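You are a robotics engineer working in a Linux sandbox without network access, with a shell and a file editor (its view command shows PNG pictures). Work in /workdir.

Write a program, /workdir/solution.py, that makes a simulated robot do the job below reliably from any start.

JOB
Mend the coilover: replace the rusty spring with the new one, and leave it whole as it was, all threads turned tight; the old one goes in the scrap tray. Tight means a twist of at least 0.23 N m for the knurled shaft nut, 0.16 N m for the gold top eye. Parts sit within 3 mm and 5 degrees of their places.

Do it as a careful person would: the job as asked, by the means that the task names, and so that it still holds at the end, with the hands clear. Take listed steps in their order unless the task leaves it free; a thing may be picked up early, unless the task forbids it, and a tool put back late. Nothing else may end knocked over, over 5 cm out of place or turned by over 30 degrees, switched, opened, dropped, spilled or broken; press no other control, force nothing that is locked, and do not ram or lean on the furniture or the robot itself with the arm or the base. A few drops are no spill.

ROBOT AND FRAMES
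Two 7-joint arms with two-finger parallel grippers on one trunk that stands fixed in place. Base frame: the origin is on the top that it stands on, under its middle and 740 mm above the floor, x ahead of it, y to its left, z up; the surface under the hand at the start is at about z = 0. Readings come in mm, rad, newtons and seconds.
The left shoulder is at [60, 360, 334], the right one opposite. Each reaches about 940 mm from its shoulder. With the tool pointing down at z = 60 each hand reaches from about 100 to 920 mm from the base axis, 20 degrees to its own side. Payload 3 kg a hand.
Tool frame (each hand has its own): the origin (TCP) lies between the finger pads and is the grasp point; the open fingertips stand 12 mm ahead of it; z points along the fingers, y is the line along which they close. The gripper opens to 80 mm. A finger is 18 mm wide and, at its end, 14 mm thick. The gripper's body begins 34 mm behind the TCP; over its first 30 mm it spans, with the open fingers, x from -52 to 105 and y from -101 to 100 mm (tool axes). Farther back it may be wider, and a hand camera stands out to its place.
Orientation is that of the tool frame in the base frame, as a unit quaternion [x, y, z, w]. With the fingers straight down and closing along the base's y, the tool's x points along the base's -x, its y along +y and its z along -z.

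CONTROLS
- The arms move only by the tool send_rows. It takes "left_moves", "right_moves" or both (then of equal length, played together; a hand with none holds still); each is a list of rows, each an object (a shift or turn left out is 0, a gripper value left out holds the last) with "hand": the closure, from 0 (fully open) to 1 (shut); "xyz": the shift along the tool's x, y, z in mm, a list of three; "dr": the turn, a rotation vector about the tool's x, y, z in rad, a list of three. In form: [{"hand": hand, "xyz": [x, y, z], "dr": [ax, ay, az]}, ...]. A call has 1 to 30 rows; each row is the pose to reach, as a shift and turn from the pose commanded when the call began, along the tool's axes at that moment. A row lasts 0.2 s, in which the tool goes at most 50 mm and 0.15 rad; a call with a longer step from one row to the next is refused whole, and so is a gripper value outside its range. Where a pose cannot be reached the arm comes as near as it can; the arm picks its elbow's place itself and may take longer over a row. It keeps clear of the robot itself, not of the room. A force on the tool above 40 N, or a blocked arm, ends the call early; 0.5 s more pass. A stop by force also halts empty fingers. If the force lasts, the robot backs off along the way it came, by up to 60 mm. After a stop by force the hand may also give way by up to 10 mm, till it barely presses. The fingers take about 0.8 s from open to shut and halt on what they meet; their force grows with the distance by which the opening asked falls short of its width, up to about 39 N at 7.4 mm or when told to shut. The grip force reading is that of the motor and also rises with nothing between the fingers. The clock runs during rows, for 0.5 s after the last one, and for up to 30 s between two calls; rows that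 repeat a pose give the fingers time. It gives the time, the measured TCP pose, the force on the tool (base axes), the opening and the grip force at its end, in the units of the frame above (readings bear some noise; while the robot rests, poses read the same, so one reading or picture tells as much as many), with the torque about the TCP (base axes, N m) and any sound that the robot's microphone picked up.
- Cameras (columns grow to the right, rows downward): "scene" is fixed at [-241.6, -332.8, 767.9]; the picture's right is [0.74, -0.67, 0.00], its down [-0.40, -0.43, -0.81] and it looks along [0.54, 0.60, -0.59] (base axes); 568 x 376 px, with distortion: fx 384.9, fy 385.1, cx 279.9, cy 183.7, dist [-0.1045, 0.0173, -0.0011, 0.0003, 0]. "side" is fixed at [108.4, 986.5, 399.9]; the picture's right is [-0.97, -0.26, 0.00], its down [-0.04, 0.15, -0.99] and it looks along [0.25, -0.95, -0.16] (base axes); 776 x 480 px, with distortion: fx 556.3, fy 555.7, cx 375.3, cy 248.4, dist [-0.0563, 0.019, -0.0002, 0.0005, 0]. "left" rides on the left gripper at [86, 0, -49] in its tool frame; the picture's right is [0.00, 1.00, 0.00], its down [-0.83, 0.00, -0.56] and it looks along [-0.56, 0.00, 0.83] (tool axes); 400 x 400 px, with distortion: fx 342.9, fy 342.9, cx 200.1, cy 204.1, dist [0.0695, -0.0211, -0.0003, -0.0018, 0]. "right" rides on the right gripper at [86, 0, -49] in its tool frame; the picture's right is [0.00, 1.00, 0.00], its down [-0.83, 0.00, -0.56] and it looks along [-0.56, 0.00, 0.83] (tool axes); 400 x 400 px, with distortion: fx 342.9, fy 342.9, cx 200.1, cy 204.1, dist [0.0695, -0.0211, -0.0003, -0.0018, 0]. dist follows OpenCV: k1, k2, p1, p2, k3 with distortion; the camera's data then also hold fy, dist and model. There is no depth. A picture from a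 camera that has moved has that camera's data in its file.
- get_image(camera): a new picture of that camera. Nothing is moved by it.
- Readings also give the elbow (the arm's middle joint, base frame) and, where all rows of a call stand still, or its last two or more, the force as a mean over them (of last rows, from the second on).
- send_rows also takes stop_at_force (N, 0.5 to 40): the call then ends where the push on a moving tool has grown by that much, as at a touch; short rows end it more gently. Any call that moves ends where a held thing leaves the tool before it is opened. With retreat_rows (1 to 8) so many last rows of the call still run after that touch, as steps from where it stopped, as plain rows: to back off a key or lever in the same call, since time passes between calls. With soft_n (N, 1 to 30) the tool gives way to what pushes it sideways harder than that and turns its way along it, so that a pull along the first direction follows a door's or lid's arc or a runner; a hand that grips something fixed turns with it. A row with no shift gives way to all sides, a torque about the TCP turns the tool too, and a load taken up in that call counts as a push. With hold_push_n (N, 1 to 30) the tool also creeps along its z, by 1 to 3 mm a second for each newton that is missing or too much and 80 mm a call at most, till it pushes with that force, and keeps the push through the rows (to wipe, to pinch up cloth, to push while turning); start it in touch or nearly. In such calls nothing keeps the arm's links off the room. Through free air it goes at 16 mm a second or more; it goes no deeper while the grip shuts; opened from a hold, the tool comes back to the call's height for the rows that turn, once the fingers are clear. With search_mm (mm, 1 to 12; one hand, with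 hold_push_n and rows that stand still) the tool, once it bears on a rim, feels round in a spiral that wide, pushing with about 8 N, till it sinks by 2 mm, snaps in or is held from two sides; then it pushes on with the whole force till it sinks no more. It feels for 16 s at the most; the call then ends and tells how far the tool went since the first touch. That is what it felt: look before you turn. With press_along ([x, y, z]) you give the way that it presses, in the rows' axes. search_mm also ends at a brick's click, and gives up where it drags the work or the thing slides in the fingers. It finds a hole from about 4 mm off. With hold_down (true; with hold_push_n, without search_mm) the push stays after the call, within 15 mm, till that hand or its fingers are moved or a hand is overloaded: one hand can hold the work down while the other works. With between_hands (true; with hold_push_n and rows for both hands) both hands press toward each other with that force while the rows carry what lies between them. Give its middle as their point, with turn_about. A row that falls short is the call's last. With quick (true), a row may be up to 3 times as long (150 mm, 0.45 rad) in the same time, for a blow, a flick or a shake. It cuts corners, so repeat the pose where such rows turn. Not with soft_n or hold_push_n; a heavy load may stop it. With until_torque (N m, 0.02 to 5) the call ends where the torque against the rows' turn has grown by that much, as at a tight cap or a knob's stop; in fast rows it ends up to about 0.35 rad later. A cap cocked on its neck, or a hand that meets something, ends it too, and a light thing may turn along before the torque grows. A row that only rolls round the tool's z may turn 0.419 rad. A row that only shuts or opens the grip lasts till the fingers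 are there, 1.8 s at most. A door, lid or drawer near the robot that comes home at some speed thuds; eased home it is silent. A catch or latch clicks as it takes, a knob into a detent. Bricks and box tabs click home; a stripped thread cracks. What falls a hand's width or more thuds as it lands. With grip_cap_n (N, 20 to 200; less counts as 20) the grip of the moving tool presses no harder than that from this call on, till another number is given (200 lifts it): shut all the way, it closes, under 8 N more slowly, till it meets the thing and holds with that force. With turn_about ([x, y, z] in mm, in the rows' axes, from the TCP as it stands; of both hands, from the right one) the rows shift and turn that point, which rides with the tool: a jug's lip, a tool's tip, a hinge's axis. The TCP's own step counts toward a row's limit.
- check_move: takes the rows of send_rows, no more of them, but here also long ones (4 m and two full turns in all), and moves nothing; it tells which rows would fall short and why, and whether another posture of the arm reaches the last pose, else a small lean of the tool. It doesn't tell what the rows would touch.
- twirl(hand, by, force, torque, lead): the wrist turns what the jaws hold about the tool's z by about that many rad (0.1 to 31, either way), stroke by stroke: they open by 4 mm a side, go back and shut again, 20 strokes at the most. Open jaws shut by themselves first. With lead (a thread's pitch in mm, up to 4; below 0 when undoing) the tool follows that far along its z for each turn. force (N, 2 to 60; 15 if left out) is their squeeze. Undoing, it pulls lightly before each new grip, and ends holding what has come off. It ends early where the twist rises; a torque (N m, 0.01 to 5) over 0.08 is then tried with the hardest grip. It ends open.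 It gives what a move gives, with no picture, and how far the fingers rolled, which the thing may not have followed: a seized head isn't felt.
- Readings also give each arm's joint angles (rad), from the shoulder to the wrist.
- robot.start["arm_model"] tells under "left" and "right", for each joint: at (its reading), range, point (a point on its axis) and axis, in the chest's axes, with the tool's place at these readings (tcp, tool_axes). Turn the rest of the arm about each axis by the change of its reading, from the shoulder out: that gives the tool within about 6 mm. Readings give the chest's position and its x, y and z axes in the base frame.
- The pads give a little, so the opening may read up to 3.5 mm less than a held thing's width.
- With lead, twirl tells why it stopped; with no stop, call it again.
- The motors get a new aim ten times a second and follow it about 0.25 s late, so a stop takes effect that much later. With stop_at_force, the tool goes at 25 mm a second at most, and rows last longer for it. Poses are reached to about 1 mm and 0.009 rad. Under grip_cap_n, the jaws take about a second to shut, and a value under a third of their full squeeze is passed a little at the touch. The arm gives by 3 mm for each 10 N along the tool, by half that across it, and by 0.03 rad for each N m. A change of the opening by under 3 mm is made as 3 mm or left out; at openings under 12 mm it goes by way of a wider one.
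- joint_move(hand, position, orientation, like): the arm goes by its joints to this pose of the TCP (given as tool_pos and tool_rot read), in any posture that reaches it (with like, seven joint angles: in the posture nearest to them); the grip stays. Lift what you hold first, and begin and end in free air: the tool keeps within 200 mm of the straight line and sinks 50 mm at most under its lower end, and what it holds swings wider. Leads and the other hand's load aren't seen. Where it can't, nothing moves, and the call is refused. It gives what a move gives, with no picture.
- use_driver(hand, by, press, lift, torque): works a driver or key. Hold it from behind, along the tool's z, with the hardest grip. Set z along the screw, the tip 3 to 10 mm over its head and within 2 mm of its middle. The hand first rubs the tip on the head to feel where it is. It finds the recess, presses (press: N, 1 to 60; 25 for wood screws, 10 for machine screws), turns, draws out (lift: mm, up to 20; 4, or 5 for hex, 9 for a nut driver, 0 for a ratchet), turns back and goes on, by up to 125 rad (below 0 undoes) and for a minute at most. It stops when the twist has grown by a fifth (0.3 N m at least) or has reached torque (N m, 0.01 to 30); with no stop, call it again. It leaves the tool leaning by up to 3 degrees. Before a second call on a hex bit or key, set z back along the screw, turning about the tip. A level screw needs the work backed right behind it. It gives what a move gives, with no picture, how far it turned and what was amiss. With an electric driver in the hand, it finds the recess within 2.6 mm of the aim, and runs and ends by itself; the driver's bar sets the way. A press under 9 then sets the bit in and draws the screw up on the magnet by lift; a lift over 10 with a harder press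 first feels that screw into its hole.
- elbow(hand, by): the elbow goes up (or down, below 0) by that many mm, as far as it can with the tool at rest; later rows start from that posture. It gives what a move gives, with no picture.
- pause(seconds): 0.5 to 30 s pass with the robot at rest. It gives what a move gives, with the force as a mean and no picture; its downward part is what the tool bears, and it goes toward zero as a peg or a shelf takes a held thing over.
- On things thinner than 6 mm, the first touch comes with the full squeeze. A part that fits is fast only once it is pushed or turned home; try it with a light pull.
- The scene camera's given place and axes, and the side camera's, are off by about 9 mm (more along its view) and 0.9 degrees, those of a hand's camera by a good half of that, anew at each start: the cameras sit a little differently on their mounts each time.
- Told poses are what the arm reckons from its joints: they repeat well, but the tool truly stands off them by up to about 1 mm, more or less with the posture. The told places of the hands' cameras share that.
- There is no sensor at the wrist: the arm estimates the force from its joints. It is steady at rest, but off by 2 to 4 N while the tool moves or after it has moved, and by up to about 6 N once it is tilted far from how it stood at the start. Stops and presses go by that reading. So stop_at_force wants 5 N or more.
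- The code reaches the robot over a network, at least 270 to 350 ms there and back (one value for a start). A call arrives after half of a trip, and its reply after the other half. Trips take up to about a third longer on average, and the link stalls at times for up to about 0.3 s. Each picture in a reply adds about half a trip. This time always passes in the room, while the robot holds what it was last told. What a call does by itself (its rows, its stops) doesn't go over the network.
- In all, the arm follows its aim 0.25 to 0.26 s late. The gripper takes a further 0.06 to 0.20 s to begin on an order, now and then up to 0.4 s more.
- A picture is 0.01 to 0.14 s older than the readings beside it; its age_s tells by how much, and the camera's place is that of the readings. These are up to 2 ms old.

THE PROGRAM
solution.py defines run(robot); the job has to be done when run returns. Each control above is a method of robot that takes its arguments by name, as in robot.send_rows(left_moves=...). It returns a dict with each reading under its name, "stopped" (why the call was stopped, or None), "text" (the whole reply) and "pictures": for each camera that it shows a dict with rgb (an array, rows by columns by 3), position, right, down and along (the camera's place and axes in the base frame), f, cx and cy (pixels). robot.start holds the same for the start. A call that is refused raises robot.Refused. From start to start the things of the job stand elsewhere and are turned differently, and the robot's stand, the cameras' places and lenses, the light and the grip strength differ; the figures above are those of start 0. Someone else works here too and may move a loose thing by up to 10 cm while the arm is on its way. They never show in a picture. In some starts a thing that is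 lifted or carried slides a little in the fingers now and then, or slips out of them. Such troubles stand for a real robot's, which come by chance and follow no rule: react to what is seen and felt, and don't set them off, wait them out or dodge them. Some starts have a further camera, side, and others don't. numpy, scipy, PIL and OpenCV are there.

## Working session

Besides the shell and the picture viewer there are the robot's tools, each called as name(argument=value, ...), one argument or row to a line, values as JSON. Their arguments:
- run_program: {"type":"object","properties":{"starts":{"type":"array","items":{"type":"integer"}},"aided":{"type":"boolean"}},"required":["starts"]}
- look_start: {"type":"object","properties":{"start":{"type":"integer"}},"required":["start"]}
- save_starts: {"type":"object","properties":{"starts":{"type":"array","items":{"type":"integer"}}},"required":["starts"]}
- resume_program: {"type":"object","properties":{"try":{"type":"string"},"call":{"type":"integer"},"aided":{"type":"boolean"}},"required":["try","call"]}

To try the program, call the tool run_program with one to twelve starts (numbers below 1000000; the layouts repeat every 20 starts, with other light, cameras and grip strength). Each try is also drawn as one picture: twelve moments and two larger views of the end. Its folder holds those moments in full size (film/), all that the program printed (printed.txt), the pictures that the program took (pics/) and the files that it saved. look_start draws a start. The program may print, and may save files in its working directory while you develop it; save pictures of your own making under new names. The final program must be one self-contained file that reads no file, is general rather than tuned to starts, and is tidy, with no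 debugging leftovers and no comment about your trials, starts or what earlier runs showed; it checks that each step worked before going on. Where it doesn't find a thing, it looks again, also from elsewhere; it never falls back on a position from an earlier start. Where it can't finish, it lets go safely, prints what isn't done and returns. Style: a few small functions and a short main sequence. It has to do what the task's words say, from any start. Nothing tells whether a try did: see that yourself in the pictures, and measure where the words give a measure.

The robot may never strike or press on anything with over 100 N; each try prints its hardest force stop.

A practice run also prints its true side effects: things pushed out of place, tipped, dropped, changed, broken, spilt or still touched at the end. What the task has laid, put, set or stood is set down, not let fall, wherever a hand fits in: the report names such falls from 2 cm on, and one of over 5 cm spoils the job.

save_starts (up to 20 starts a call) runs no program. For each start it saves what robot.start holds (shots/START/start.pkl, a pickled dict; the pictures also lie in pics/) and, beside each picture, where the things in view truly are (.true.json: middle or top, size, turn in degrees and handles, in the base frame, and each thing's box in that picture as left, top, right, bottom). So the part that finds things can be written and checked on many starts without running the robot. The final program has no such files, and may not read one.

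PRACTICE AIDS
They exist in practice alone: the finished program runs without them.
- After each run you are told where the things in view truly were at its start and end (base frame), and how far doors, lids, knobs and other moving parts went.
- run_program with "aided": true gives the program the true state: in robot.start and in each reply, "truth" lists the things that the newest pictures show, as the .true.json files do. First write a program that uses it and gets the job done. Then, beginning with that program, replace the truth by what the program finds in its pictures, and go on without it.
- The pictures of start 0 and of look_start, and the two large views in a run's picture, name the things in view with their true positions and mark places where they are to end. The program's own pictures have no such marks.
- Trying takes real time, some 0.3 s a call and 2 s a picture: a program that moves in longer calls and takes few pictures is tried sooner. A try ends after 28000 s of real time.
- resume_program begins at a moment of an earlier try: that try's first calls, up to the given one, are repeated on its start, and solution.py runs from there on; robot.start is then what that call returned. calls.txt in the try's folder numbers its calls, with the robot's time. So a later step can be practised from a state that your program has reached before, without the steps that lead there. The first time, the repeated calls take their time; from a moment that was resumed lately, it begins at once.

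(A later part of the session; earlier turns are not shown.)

```bash
cd /workdir; ls; cat build.sh; wc -l src/*
```

```text
__pycache__
build.sh
dev
m.png
m_scene.png
pics
runs
shots
solution.py
solution_v6.py
src
src_v1
src_v2
src_v3
src_v4
src_v5
src_v6
src_v7b
src_v7c
src_v7d
start0
z0.png
#!/bin/bash
cd /workdir; cat src/*.py "$@" > solution.py; python3 -m py_compile solution.py
  210 src/a_parts.py
  242 src/b_view.py
  196 src/c_arm.py
  237 src/d_bench.py
  342 src/e_job.py
 1227 total
```

```bash
cd /workdir; cat src/a_parts.py src/b_view.py
```

```text
"""Mends the coilover.

The right arm takes the parts off one by one, parks them, swaps the spring and builds up again.
Discs, nut and eye are held from above. Springs and coupler sit too deep on the shaft for that: they
are held from the side and wait on the upright main spring (the "tower"), where the hand fits.
Every part is looked at before it is taken and after it is put; one that fell is found and stood up.
The left arm only fetches what the right one cannot reach.
Lengths are in mm and in the base frame; yaw, tilt and heading are in degrees.
"""
from collections import namedtuple
from contextlib import suppress
from itertools import chain, islice, product
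from operator import attrgetter

import cv2
import numpy as np
from scipy.optimize import least_squares
from scipy.spatial.transform import Rotation

# level: height of the part's foot on the damper; hold, side_hold: how far over its middle it is gripped;
# pry: how far it forces the turning jaws apart once it is tight.
Part = namedtuple('Part', 'name colour radius bore height level hold side_hold pitch turns twist pry', defaults=[0] * 5)
EYE = Part('gold top eye', 'gold', 15, 0, 40, 203, 7.5, 12, pitch=1.25, turns=4, twist=0.16, pry=1.3)
NUT = Part('knurled shaft nut', 'grey', 15.4, 4.8, 10, 192, 8.5, pitch=1.5, turns=6, twist=0.23, pry=0.8)
PERCH = Part('black top perch', 'black', 26, 5.4, 12, 180, 8)
WASHER = Part('bronze thrust washer', 'bronze', 21, 5.4, 8, 172, 10)
SEAT = Part('white spring seat', 'white', 27, 5.4, 12, 160, 12)
MAIN = Part('yellow main spring', 'gold', 25.7, 18.8, 80, 84, 32, 30)
COUPLER = Part('red spring coupler', 'red', 28, 15.5, 16, 72, 9, 5)
RUSTY = Part('rusty spring', 'rust', 25.7, 18.8, 26, 50, 7, 13)
NEW = Part('new spring', 'blue', 25.7, 18.8, 26, 50, 7, 13)
ONE_WAY_UP = (EYE, NUT, PERCH, SEAT)
STEP = 4.3  # the length of the narrow ends of perch, seat and coupler
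# What each ring stands on in the tower, and the height of its foot there.
TOWER = {MAIN: (None, 0), COUPLER: (MAIN, 76), RUSTY: (COUPLER, 88), NEW: (COUPLER, 88)}

# Least and greatest hue, saturation and brightness, with the table's grey at brightness 1.
COLOURS = {'red': ((-20, .45, .15), (12, 1, 9)), 'rust': ((13, .4, .15), (32, 1, 1.1)),
           'bronze': ((20, .4, .3), (36, 1, 9)), 'gold': ((35, .45, .2), (60, 1, 9)),
           'green': ((75, .1, .1), (185, 1, .8)), 'blue': ((200, .4, .15), (245, 1, 9)),
           'black': ((-60, 0, 0), (300, .4, .55)), 'grey': ((-60, 0, .3), (300, .25, 9)),
           'white': ((-60, 0, 1.08), (300, .3, 9)), 'paper': ((-60, 0, 1.33), (300, .3, 9))}
FAIR_FIT, GOOD_FIT, SURE_FIT = 0.17, 0.3, 0.4

TABLE, TABLE_SPAN, ROLLING_SPAN = (330, 100, 0), (330, 560, 0), (460, 720, 0)
SHAFT_TOP = 208
TRAVEL_HEIGHT, SWING_HEIGHT = 275, 360
TIGHTEST_HEIGHT = 125  # the wrist is level with the shoulder, so the elbow is bent most
ROOMY = 16
LEEWAY = 5  # a tilted hand may let go this far over the table
UP = np.array([0., 0., 1.])

# Points of the hand, in tool axes.
CAMERA, SIGHT = np.array([86, 0, -49]), np.array([-0.56, 0, 0.83])
FINGERTIPS = np.array([(9, 0, 12), (-9, 0, 12)])
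CORNERS = np.vstack([FINGERTIPS, (-50, 0, -42), (105, 0, -34)])
SIDE_POSTURES = [0.9, 0.3, 0.0, 2.4, 2.4, 1.15, 0.3], [0.9, 0.3, 0.0, 2.4, 2.4, 1.15, -2.8]
REST_POSTURE = [0.8, -0.5, -1.3, 1.7, -0.45, 1.55, 0.0]
DRAWN_IN_POSTURE = [0.0, -0.7, 0.0, 2.4, 0.0, 1.44, 0.0]

# The columns of rot are the thing's own axes: z runs through a bore, x along the eye's ring or the tray.
Pose = namedtuple('Pose', 'middle rot')
Fit = namedtuple('Fit', 'score pose')
# An arm takes a part with the tool axes rot, and sets it down on the spot with the tool axes put_rot.
Carry = namedtuple('Carry', 'arm rot spot put_rot')
score_of = attrgetter('score')


class GiveUp(Exception):
    """The job cannot be finished."""


class Retry(GiveUp):
    """A step went wrong in a way that a new look and another go may mend."""


def attitude(heading, tilt=0, roll=0):
    """A thing's axes, with its top tilted towards the heading."""
    return Rotation.from_euler('ZYZ', [heading, tilt, roll], degrees=True).as_matrix()


def frame(yaw, tilt=0):
    """Tool axes with the camera on the yaw side and the fingers tilted from the vertical that way."""
    return attitude(yaw, -tilt) * [1, -1, -1]


def frames(*tilts):
    """Tool axes all round at these tilts, the easiest first."""
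    return [frame(270 + turn, tilt) for tilt in tilts for turn in sorted(range(-180, 180, 15), key=abs)]


TOP, SIDES = frame(270), [frame(yaw, 72) for yaw in (90, 105, 75, 120, 60)]


def tilt_of(axis):
    return np.degrees(np.arccos(np.clip(axis[2], -1, 1)))


def heading_of(direction):
    return np.degrees(np.arctan2(direction[1], direction[0]))


def angle_between(a, b):
    return np.degrees(np.arccos(np.clip(((a * b).sum() - 1) / 2, -1, 1)))


def apart(a, b):
    return np.hypot(a[0] - b[0], a[1] - b[1])


def place(pose, points):
    return pose.middle + np.asarray(points) @ pose.rot.T


def upright(pose):
    return pose.rot[2, 2] > 0.999


def upside_down(pose):
    return pose.rot[2, 2] < -0.5


def level(pose):
    return abs(pose.rot[2, 2]) > 0.999


def levelled(part, rot, limit):
    """The attitude, made exactly upright or upside down if it is within the limit of that."""
    if rot[2, 2] < 0 and part not in ONE_WAY_UP:
        rot = rot * [1, -1, -1]
    tilt = tilt_of(rot[:, 2])
    return attitude(heading_of(rot[:, 0]), 180 * (tilt > 90)) if abs(tilt - 90) > 90 - limit else rot


def extent(part, rot, direction):
    """How far the part reaches from its middle in that direction."""
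    x, y, z = direction @ rot
    if part is EYE:
        return max(14.3 * np.hypot(x, z) + 6.8 * abs(y) + 5.7 * z, -20 * z)
    return np.hypot(x, y) * part.radius + abs(z) * part.height / 2


def top_of(part, pose):
    return pose.middle + extent(part, pose.rot, UP) * UP


def foot_of(part, pose):
    return pose.middle[2] - extent(part, pose.rot, -UP)


def set_down(part, spot, rot):
    return Pose(spot + extent(part, rot, -UP) * UP, rot)


def width_of(part, pose, rot):
    """The part's width between the jaws."""
    return sum(extent(part, pose.rot, side * rot[:, 1]) for side in (1, -1))


def opening_for(part):
    return 2 * part.radius + 22


def lowest(rot, points):
    """The least height of the TCP at which these points of the hand clear the table."""
    return 1.2 - (points @ rot[2]).min()


def grasp_point(part, pose, rot):
    """Where the TCP goes to hold the part; from the side it stays short, to keep the camera off the shaft."""
    top = pose.rot[:, 2] * (-1 if upside_down(pose) else 1)
    along = rot[:, 2] @ top
    if part.side_hold and along > -0.53:
        offset = part.side_hold * top - 4 * (rot[:, 2] - along * top)
    else:
        offset = (part.hold - STEP * (part is SEAT and upside_down(pose))) * top
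    point = pose.middle + offset - rot[:, 1] * (rot[:, 1] @ offset)
    if not level(pose):
        point[2] += part.bore * abs(rot[:, 1] @ top)
    return np.r_[point[:2], max(point[2], lowest(rot, FINGERTIPS))]


def put_point(part, pose, carry):
    """Where the TCP is when the carry has set the part down, and the part's pose then."""
    turn = carry.put_rot @ carry.rot.T
    end = set_down(part, carry.spot, turn @ pose.rot)
    return end.middle + turn @ (grasp_point(part, pose, carry.rot) - pose.middle), end


def look_point(part, pose, rot):
    """Where the TCP goes for the camera to see the part from close by."""
    return top_of(part, pose) + 15 * UP - 60 * rot[:, 2]


def wall_at(x):
    """A wall across the back of the table, as a very wide post."""
    return x + 1e5, 0, 1e5, 2000


def clearance(balls, posts):
    """Least gap between balls (x, y, z, radius) and upright posts (x, y, radius, height)."""
    balls, posts = np.asarray(balls, float)[..., None, :], np.asarray(posts, float)
    beside = np.hypot(balls[..., 0] - posts[:, 0], balls[..., 1] - posts[:, 1]) - posts[:, 2]
    return (np.maximum(beside, balls[..., 2] - posts[:, 3]) - balls[..., 3]).min(axis=(-1, -2))


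def in_sight(camera, points, posts):
    """Whether the line from the camera to each of the points passes no post."""
    lines = np.linspace(points, points + 0.8 * (camera - points), 12, axis=-2)
    return clearance(np.insert(lines, 3, 0, axis=-1), posts) > 0


class View:
    """A hand camera's picture, with the error of its mount (shift and turn, in its own axes) taken out."""

    def __init__(self, picture, error):
        self.picture, self.masks = picture, {}
        self.mount(error)
        rgb = cv2.GaussianBlur(picture['rgb'].astype(np.float32), (0, 0), 1.3) + 2
        pixels = rgb[:300].reshape(-1, 3)
        greyish = np.ptp(pixels, axis=1) < 0.3 * pixels.max(axis=1)
        self.rgb = rgb / np.median(pixels[greyish] if greyish.any() else pixels, axis=0)
        self.hsv = cv2.cvtColor(self.rgb, cv2.COLOR_RGB2HSV)
        self.hsv[..., 0] = (self.hsv[..., 0] + 60) % 360 - 60
        self.rgb[305:, :125] = self.rgb[305:, 275:] = np.nan  # the fingers

    def mount(self, error):
        axes = np.column_stack([self.picture[name] for name in ('right', 'down', 'along')])
        self.origin = self.picture['position'] + axes @ error[:3]
        self.axes = axes @ Rotation.from_rotvec(error[3:]).as_matrix()

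    def local(self, points):
        return (points - self.origin) @ self.axes

    def project(self, points):
        local = self.local(points)
        x, y = (local[..., k] / np.maximum(local[..., 2], 1) for k in (0, 1))
        k1, k2, p1, p2, _ = self.picture.get('dist', np.zeros(5))
        rr = np.minimum(x * x + y * y, 1.5)
        gain = 1 + k1 * rr + k2 * rr * rr
        x, y = x * gain + 2 * p1 * x * y + p2 * (rr + 2 * x * x), y * gain + p1 * (rr + 2 * y * y) + 2 * p2 * x * y
        focal = self.picture['f'], self.picture.get('fy', self.picture['f'])
        return np.stack([x, y], -1) * focal + (self.picture['cx'], self.picture['cy'])

    def sample(self, points, colour=None):
        """The picture, or the share of that colour, at a 2-D array of points in space; NaN where out of sight."""
        if colour and colour not in self.masks:
            self.masks[colour] = cv2.inRange(self.hsv, *COLOURS[colour]) / np.float32(255) + 0 * self.rgb[..., 0]
        return cv2.remap(self.masks[colour] if colour else self.rgb, self.project(points).astype(np.float32), None,
                         cv2.INTER_LINEAR, borderValue=(np.nan,) * 3)


# Each edge is a point, the edge's direction and the normals of the two faces that meet there.
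# The points of the halo lie beside the thing and should not have its colour.
# A coiled thing has many edges that look alike: its colour has to end at its outline.
Shape = namedtuple('Shape', 'colour edges halo coiled', defaults=[None, False])


def circle(radius, height, facing, count=32, bore=False):
    out = np.array([attitude(angle)[:, 0] for angle in np.arange(count) * 360 / count])
    face = np.tile(facing * UP, (count, 1))
    return np.stack([radius * out + height * UP, np.cross(face, -out if bore else out), face, out * (not bore)], 1)


def rectangle(length, width, height):
    sides = zip([attitude(90 * k)[:, 0] for k in range(4)], (length, width) * 2, (width, length) * 2)
    return np.array([(out * a / 2 + np.cross(UP, out) * t * b + height * UP, np.cross(UP, out), UP, 0 * UP)
                     for out, a, b in sides for t in np.linspace(-0.45, 0.45, 9)])


def turned(edges, rot, shift):
    return edges @ rot.T + np.outer([1, 0, 0, 0], shift)


def shape_of(part):
    half = part.height / 2
    if part is EYE:
        ring = np.vstack([circle(radius, 6.6 * end, end, count, bore) for end in (1, -1)
                          for radius, count, bore in ((14.3, 24, False), (7.3, 10, True))])
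        ring = turned(ring, attitude(90, 90), 5.7 * UP)
        return Shape(part.colour, np.vstack([ring[ring[:, 0, 2] > -5], circle(11, -half, -1, 20)]))
    edges = []
    for end in (1, -1):
        narrowed = (part, end) in ((COUPLER, 1), (COUPLER, -1), (SEAT, -1), (PERCH, 1))
        edges += [circle(part.radius, end * (half - STEP * narrowed), end),
                  circle(part.bore, end * half, end, 16, bore=True)]
    return Shape(part.colour, np.vstack(edges), coiled=part is MAIN)


def leaflet_shape():
    """The lower part of the leaning board, about the middle of its front edge."""
    slope = attitude(0, -63)
    edges, *wider = (turned(rectangle(200, 420 + more, 0)[9:], slope, 100 * slope[:, 0]) for more in (0, 40, 170, 240))
    beside, before = [np.r_[board[:9], board[18:]] for board in wider], [edges[9:18] - (gap, 0, 0) for gap in (4, 9)]
    return Shape('paper', edges, halo=np.vstack(beside + before)[:, 0])


def lattice(middle, spans, step):
    lines = [np.arange(-(span // step), span // step + 1) * step for span in spans]
    return middle + np.stack(np.meshgrid(*lines), -1).reshape(-1, 3)


# Things that stand on the table: their shapes, and the places and headings at which they are sought.
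PLATE = Shape('green', rectangle(90, 120, 8)), lattice(TABLE, TABLE_SPAN, 8), [0]
TRAY = Shape('red', rectangle(140, 110, 28)), lattice(TABLE, TABLE_SPAN, 12), range(0, 180, 15)
LEAFLET = leaflet_shape(), lattice((480, 200, 0), (160, 320, 0), 8), range(-24, 25, 3)
SPARE = shape_of(NEW), lattice(TABLE + NEW.height / 2 * UP, TABLE_SPAN, 7), [0]


def mean_seen(values, least):
    values = np.hstack(values)
    return np.nansum(values, axis=1) / np.maximum(np.isfinite(values).sum(axis=1), least)


def rate(views, shape, middles, rots, gap):
    """How well (0 to 1) the shape's edges show in the views, with its colour inside, at each of the poses."""
    point, along, face, wall = (shape.edges[:, k] @ np.swapaxes(rots, -1, -2) for k in range(4))
    point = point + middles[:, None]
    steps, tones, outlines = [], [], []
    for view in views:
        sight = view.origin - point
        on_face, on_wall = (np.einsum('...k,...k', sight, normal) for normal in (face, wall))
        out = np.cross(along, sight)
        out *= (np.sign(on_face - on_wall) / np.linalg.norm(out, axis=2))[..., None]
        out[np.maximum(on_face, on_wall) <= 0] = np.nan
        span = max(gap, np.linalg.norm(view.origin - middles[0]) / 200)
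        step = np.tanh(2 * np.linalg.norm(view.sample(point - span * out) - view.sample(point + span * out), axis=2))
        tones.append(view.sample(point - max(span, 2) * out, shape.colour))
        steps.append(step * (0.3 + 0.7 * tones[-1]))
        if shape.coiled:
            inside, beyond = (np.max([view.sample(point + depth * out, shape.colour) for depth in depths], axis=0)
                              for depths in ((-5, -9), (5, 9)))
            outlines.append(np.where(on_face * on_wall < 0, inside * (1 - beyond), np.nan))
    least = 0.5 * len(shape.edges)
    score = mean_seen(steps, least) * np.minimum(1, 0.15 + 1.5 * mean_seen(tones, least))
    if shape.coiled:
        score *= np.minimum(1, 1.5 * mean_seen(outlines, least))
    if shape.halo is not None:
        halo = shape.halo @ np.swapaxes(rots, -1, -2) + middles[:, None]
        score *= (1 - mean_seen([view.sample(halo, shape.colour) for view in views], 9)) ** 3
    return score


def scan(views, shape, middles, rot, gap):
    """The scores of the shape at each of the middles."""
    chunks = np.array_split(middles, len(middles) // 500 + 1)
    return np.concatenate([rate(views, shape, chunk, rot, gap) for chunk in chunks])


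def best_of(views, shape, middles, rot, gap):
    scores = scan(views, shape, middles, rot, gap)
    return Fit(scores.max(), Pose(middles[scores.argmax()], rot))


def refine(views, shape, pose, shift, turn):
    """Tries poses ever closer round the best, first by that shift and turn along and about x, y and z."""
    random, (middle, rot) = np.random.default_rng(0), pose
    for shrink in 0.8 ** np.arange(14):
        shifts, turns = random.normal(size=(2, 200, 3)) * shrink * np.array([shift, np.radians(turn)])[:, None]
        rots = Rotation.from_rotvec(turns).as_matrix() @ rot
        best = np.argsort(rate(views, shape, middle + shifts, rots, 0.6 * shrink * max(shift)))[-8:]
        middle = middle + shifts[best].mean(axis=0)
        rot = Rotation.from_rotvec(turns[best].mean(axis=0)).as_matrix() @ rot
    return Fit(rate(views, shape, middle[None], rot, 1.05)[0], Pose(middle, rot))


def fit_fixture(views, shape, middles, headings):
    """The best fit of a thing that stands on the table."""
    start = max((best_of(views, shape, middles, attitude(heading), 7) for heading in headings), key=score_of)
    return refine(views, shape, start.pose, (8, 8, 0), (0, 0, np.ptp(headings[:2]) / 2))


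def wall_in(view):
    """How far ahead the dark joint between table and wall runs, or 0 if it does not show."""
    ahead, across = np.arange(540., 920, 2), view.origin[1] + np.arange(-200, 100, 5)
    points = np.stack(np.meshgrid(ahead, across, [0]), -1)[:, :, 0]
    shade = np.median(np.nan_to_num(view.sample(points)).mean(axis=2), axis=0)
    dip = np.minimum(shade[:-30], shade[30:]) - shade[15:-15]
    return ahead[15 + dip.argmax()] * (dip.max() > 0.1)


def rests(part):
    """The attitudes in which the part can rest on a level surface."""
    if part is EYE:
        return ([attitude(heading) for heading in range(0, 180, 30)]
                + [attitude(heading, *lying) for lying in ((99, 90), (81, 0)) for heading in range(0, 360, 24)])
    ends = 2 if part in (PERCH, SEAT) else 1
    return ([attitude(0, 180 * end) for end in range(ends)]
            + [attitude(heading, 90) for heading in range(0, 180 * ends, 15 if part is MAIN else 22)])


def plausible(part, fit, bench, posts):
    """The fit, marked down if it is afloat, in or atop something, or a disc on its edge: any edge looks like that."""
    middle, rot = fit.pose
    room, foot = clearance([(*middle, 0)], posts), foot_of(part, fit.pose)
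    afloat = min(room - np.hypot(part.radius, part.height / 2), foot)
    astray = part is not MAIN and (room < part.height / 4 - 4 or foot > 33) and not bench.stacked(part, fit.pose)
    on_edge = part.height < 20 and abs(rot[2, 2]) < 0.5
    share = min(0.4 if astray or foot < -3 else 0.7 if on_edge else 1, np.interp(afloat, (2, 10), (1, 0.4)))
    return Fit(share * fit.score, fit.pose)


def may_show(view, part, middles):
    """Whether the view has the part's colour, and more than a plain surface, round each of the middles."""
    patch = middles[:, None] + lattice(0, (1, 1, 0), 0.5) * part.radius
    return (view.sample(patch, part.colour).mean(axis=1) > 0.1) & (view.sample(patch).std(axis=1).max(axis=1) > 0.05)


def resting_fits(views, part, bench, grid):
    """Fits of the part at rest on whatever is at the grid's points, the best first."""
    shape, spots, posts = shape_of(part), bench.surface(part, grid), bench.posts(part)
    spots = spots[np.any([may_show(view, part, spots + 10 * UP) for view in views], axis=0)]
    spots = np.array([spot for spot in spots if any(in_sight(view.origin, spot + 8 * UP, posts) for view in views)])
    fits = []
    for rot in rests(part) if len(spots) else []:
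        middles = set_down(part, spots, rot).middle
        scores = scan(views, shape, middles, rot, 3)
        fits += [plausible(part, Fit(scores[k], Pose(middles[k], rot)), bench, posts) for k in np.argsort(scores)[-40:]]
    return sorted(fits, key=score_of, reverse=True)


def distinct(fits, count, distance, angle=360):
    """The first so many fits that are that far from, or turned against, the ones before."""
    kept = []
    for fit in fits:
        if len(kept) < count and all(apart(fit.pose.middle, other.pose.middle) > distance
                                     or angle_between(fit.pose.rot, other.pose.rot) > angle for other in kept):
            kept.append(fit)
    return kept


def locate(views, part, guess, bench):
    """Where the part is: as guessed or, if that fits clearly better, at rest near by, askew or higher up."""
    def refined(starts, shift, turn):
        fits = [refine(views, shape, fit.pose, shift, turn) for fit in starts]
        return max((plausible(part, fit, bench, posts) for fit in fits), key=score_of)

    shape, posts = shape_of(part), bench.posts(part)
    near, above = (best_of(views, shape, lattice(guess.middle + rise * UP, (12, 12, rise), 3), guess.rot, 2)
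                   for rise in (0, 27))
    span = 25 if near.score > GOOD_FIT else 75
    others = distinct(resting_fits(views, part, bench, lattice(guess.middle, (span, span, 0), 5)), 3, 20, 40)
    if part in (PERCH, SEAT):
        others.append(best_of(views, shape, lattice(guess.middle, (12, 12, 0), 3), guess.rot * [1, -1, -1], 2))
    best = refined([near], (2.5, 2.5, 0), (0, 0, 12))
    for fit, lead in ((refined(others or [near], (2.5, 2.5, 0), (0, 0, 12)), 1.1 if guess is bench.poses[part] else 1),
                      (refined([near, above] + others, (4, 4, 5), (12, 12, 12)), 1.2)):
        best = fit if fit.score > lead * best.score else best
    middle, rot = best.pose.middle, levelled(part, best.pose.rot, 7)
    if part in TOWER and abs(rot[2, 2]) < 0.2:  # a lying ring is taken by the end that has more room
        rot = max(rot, rot * [1, -1, -1], key=lambda rot: clearance([(*(middle + 60 * rot[:, 2] + 50 * UP), 0)], posts))
    return Fit(best.score, Pose(middle, rot))
```

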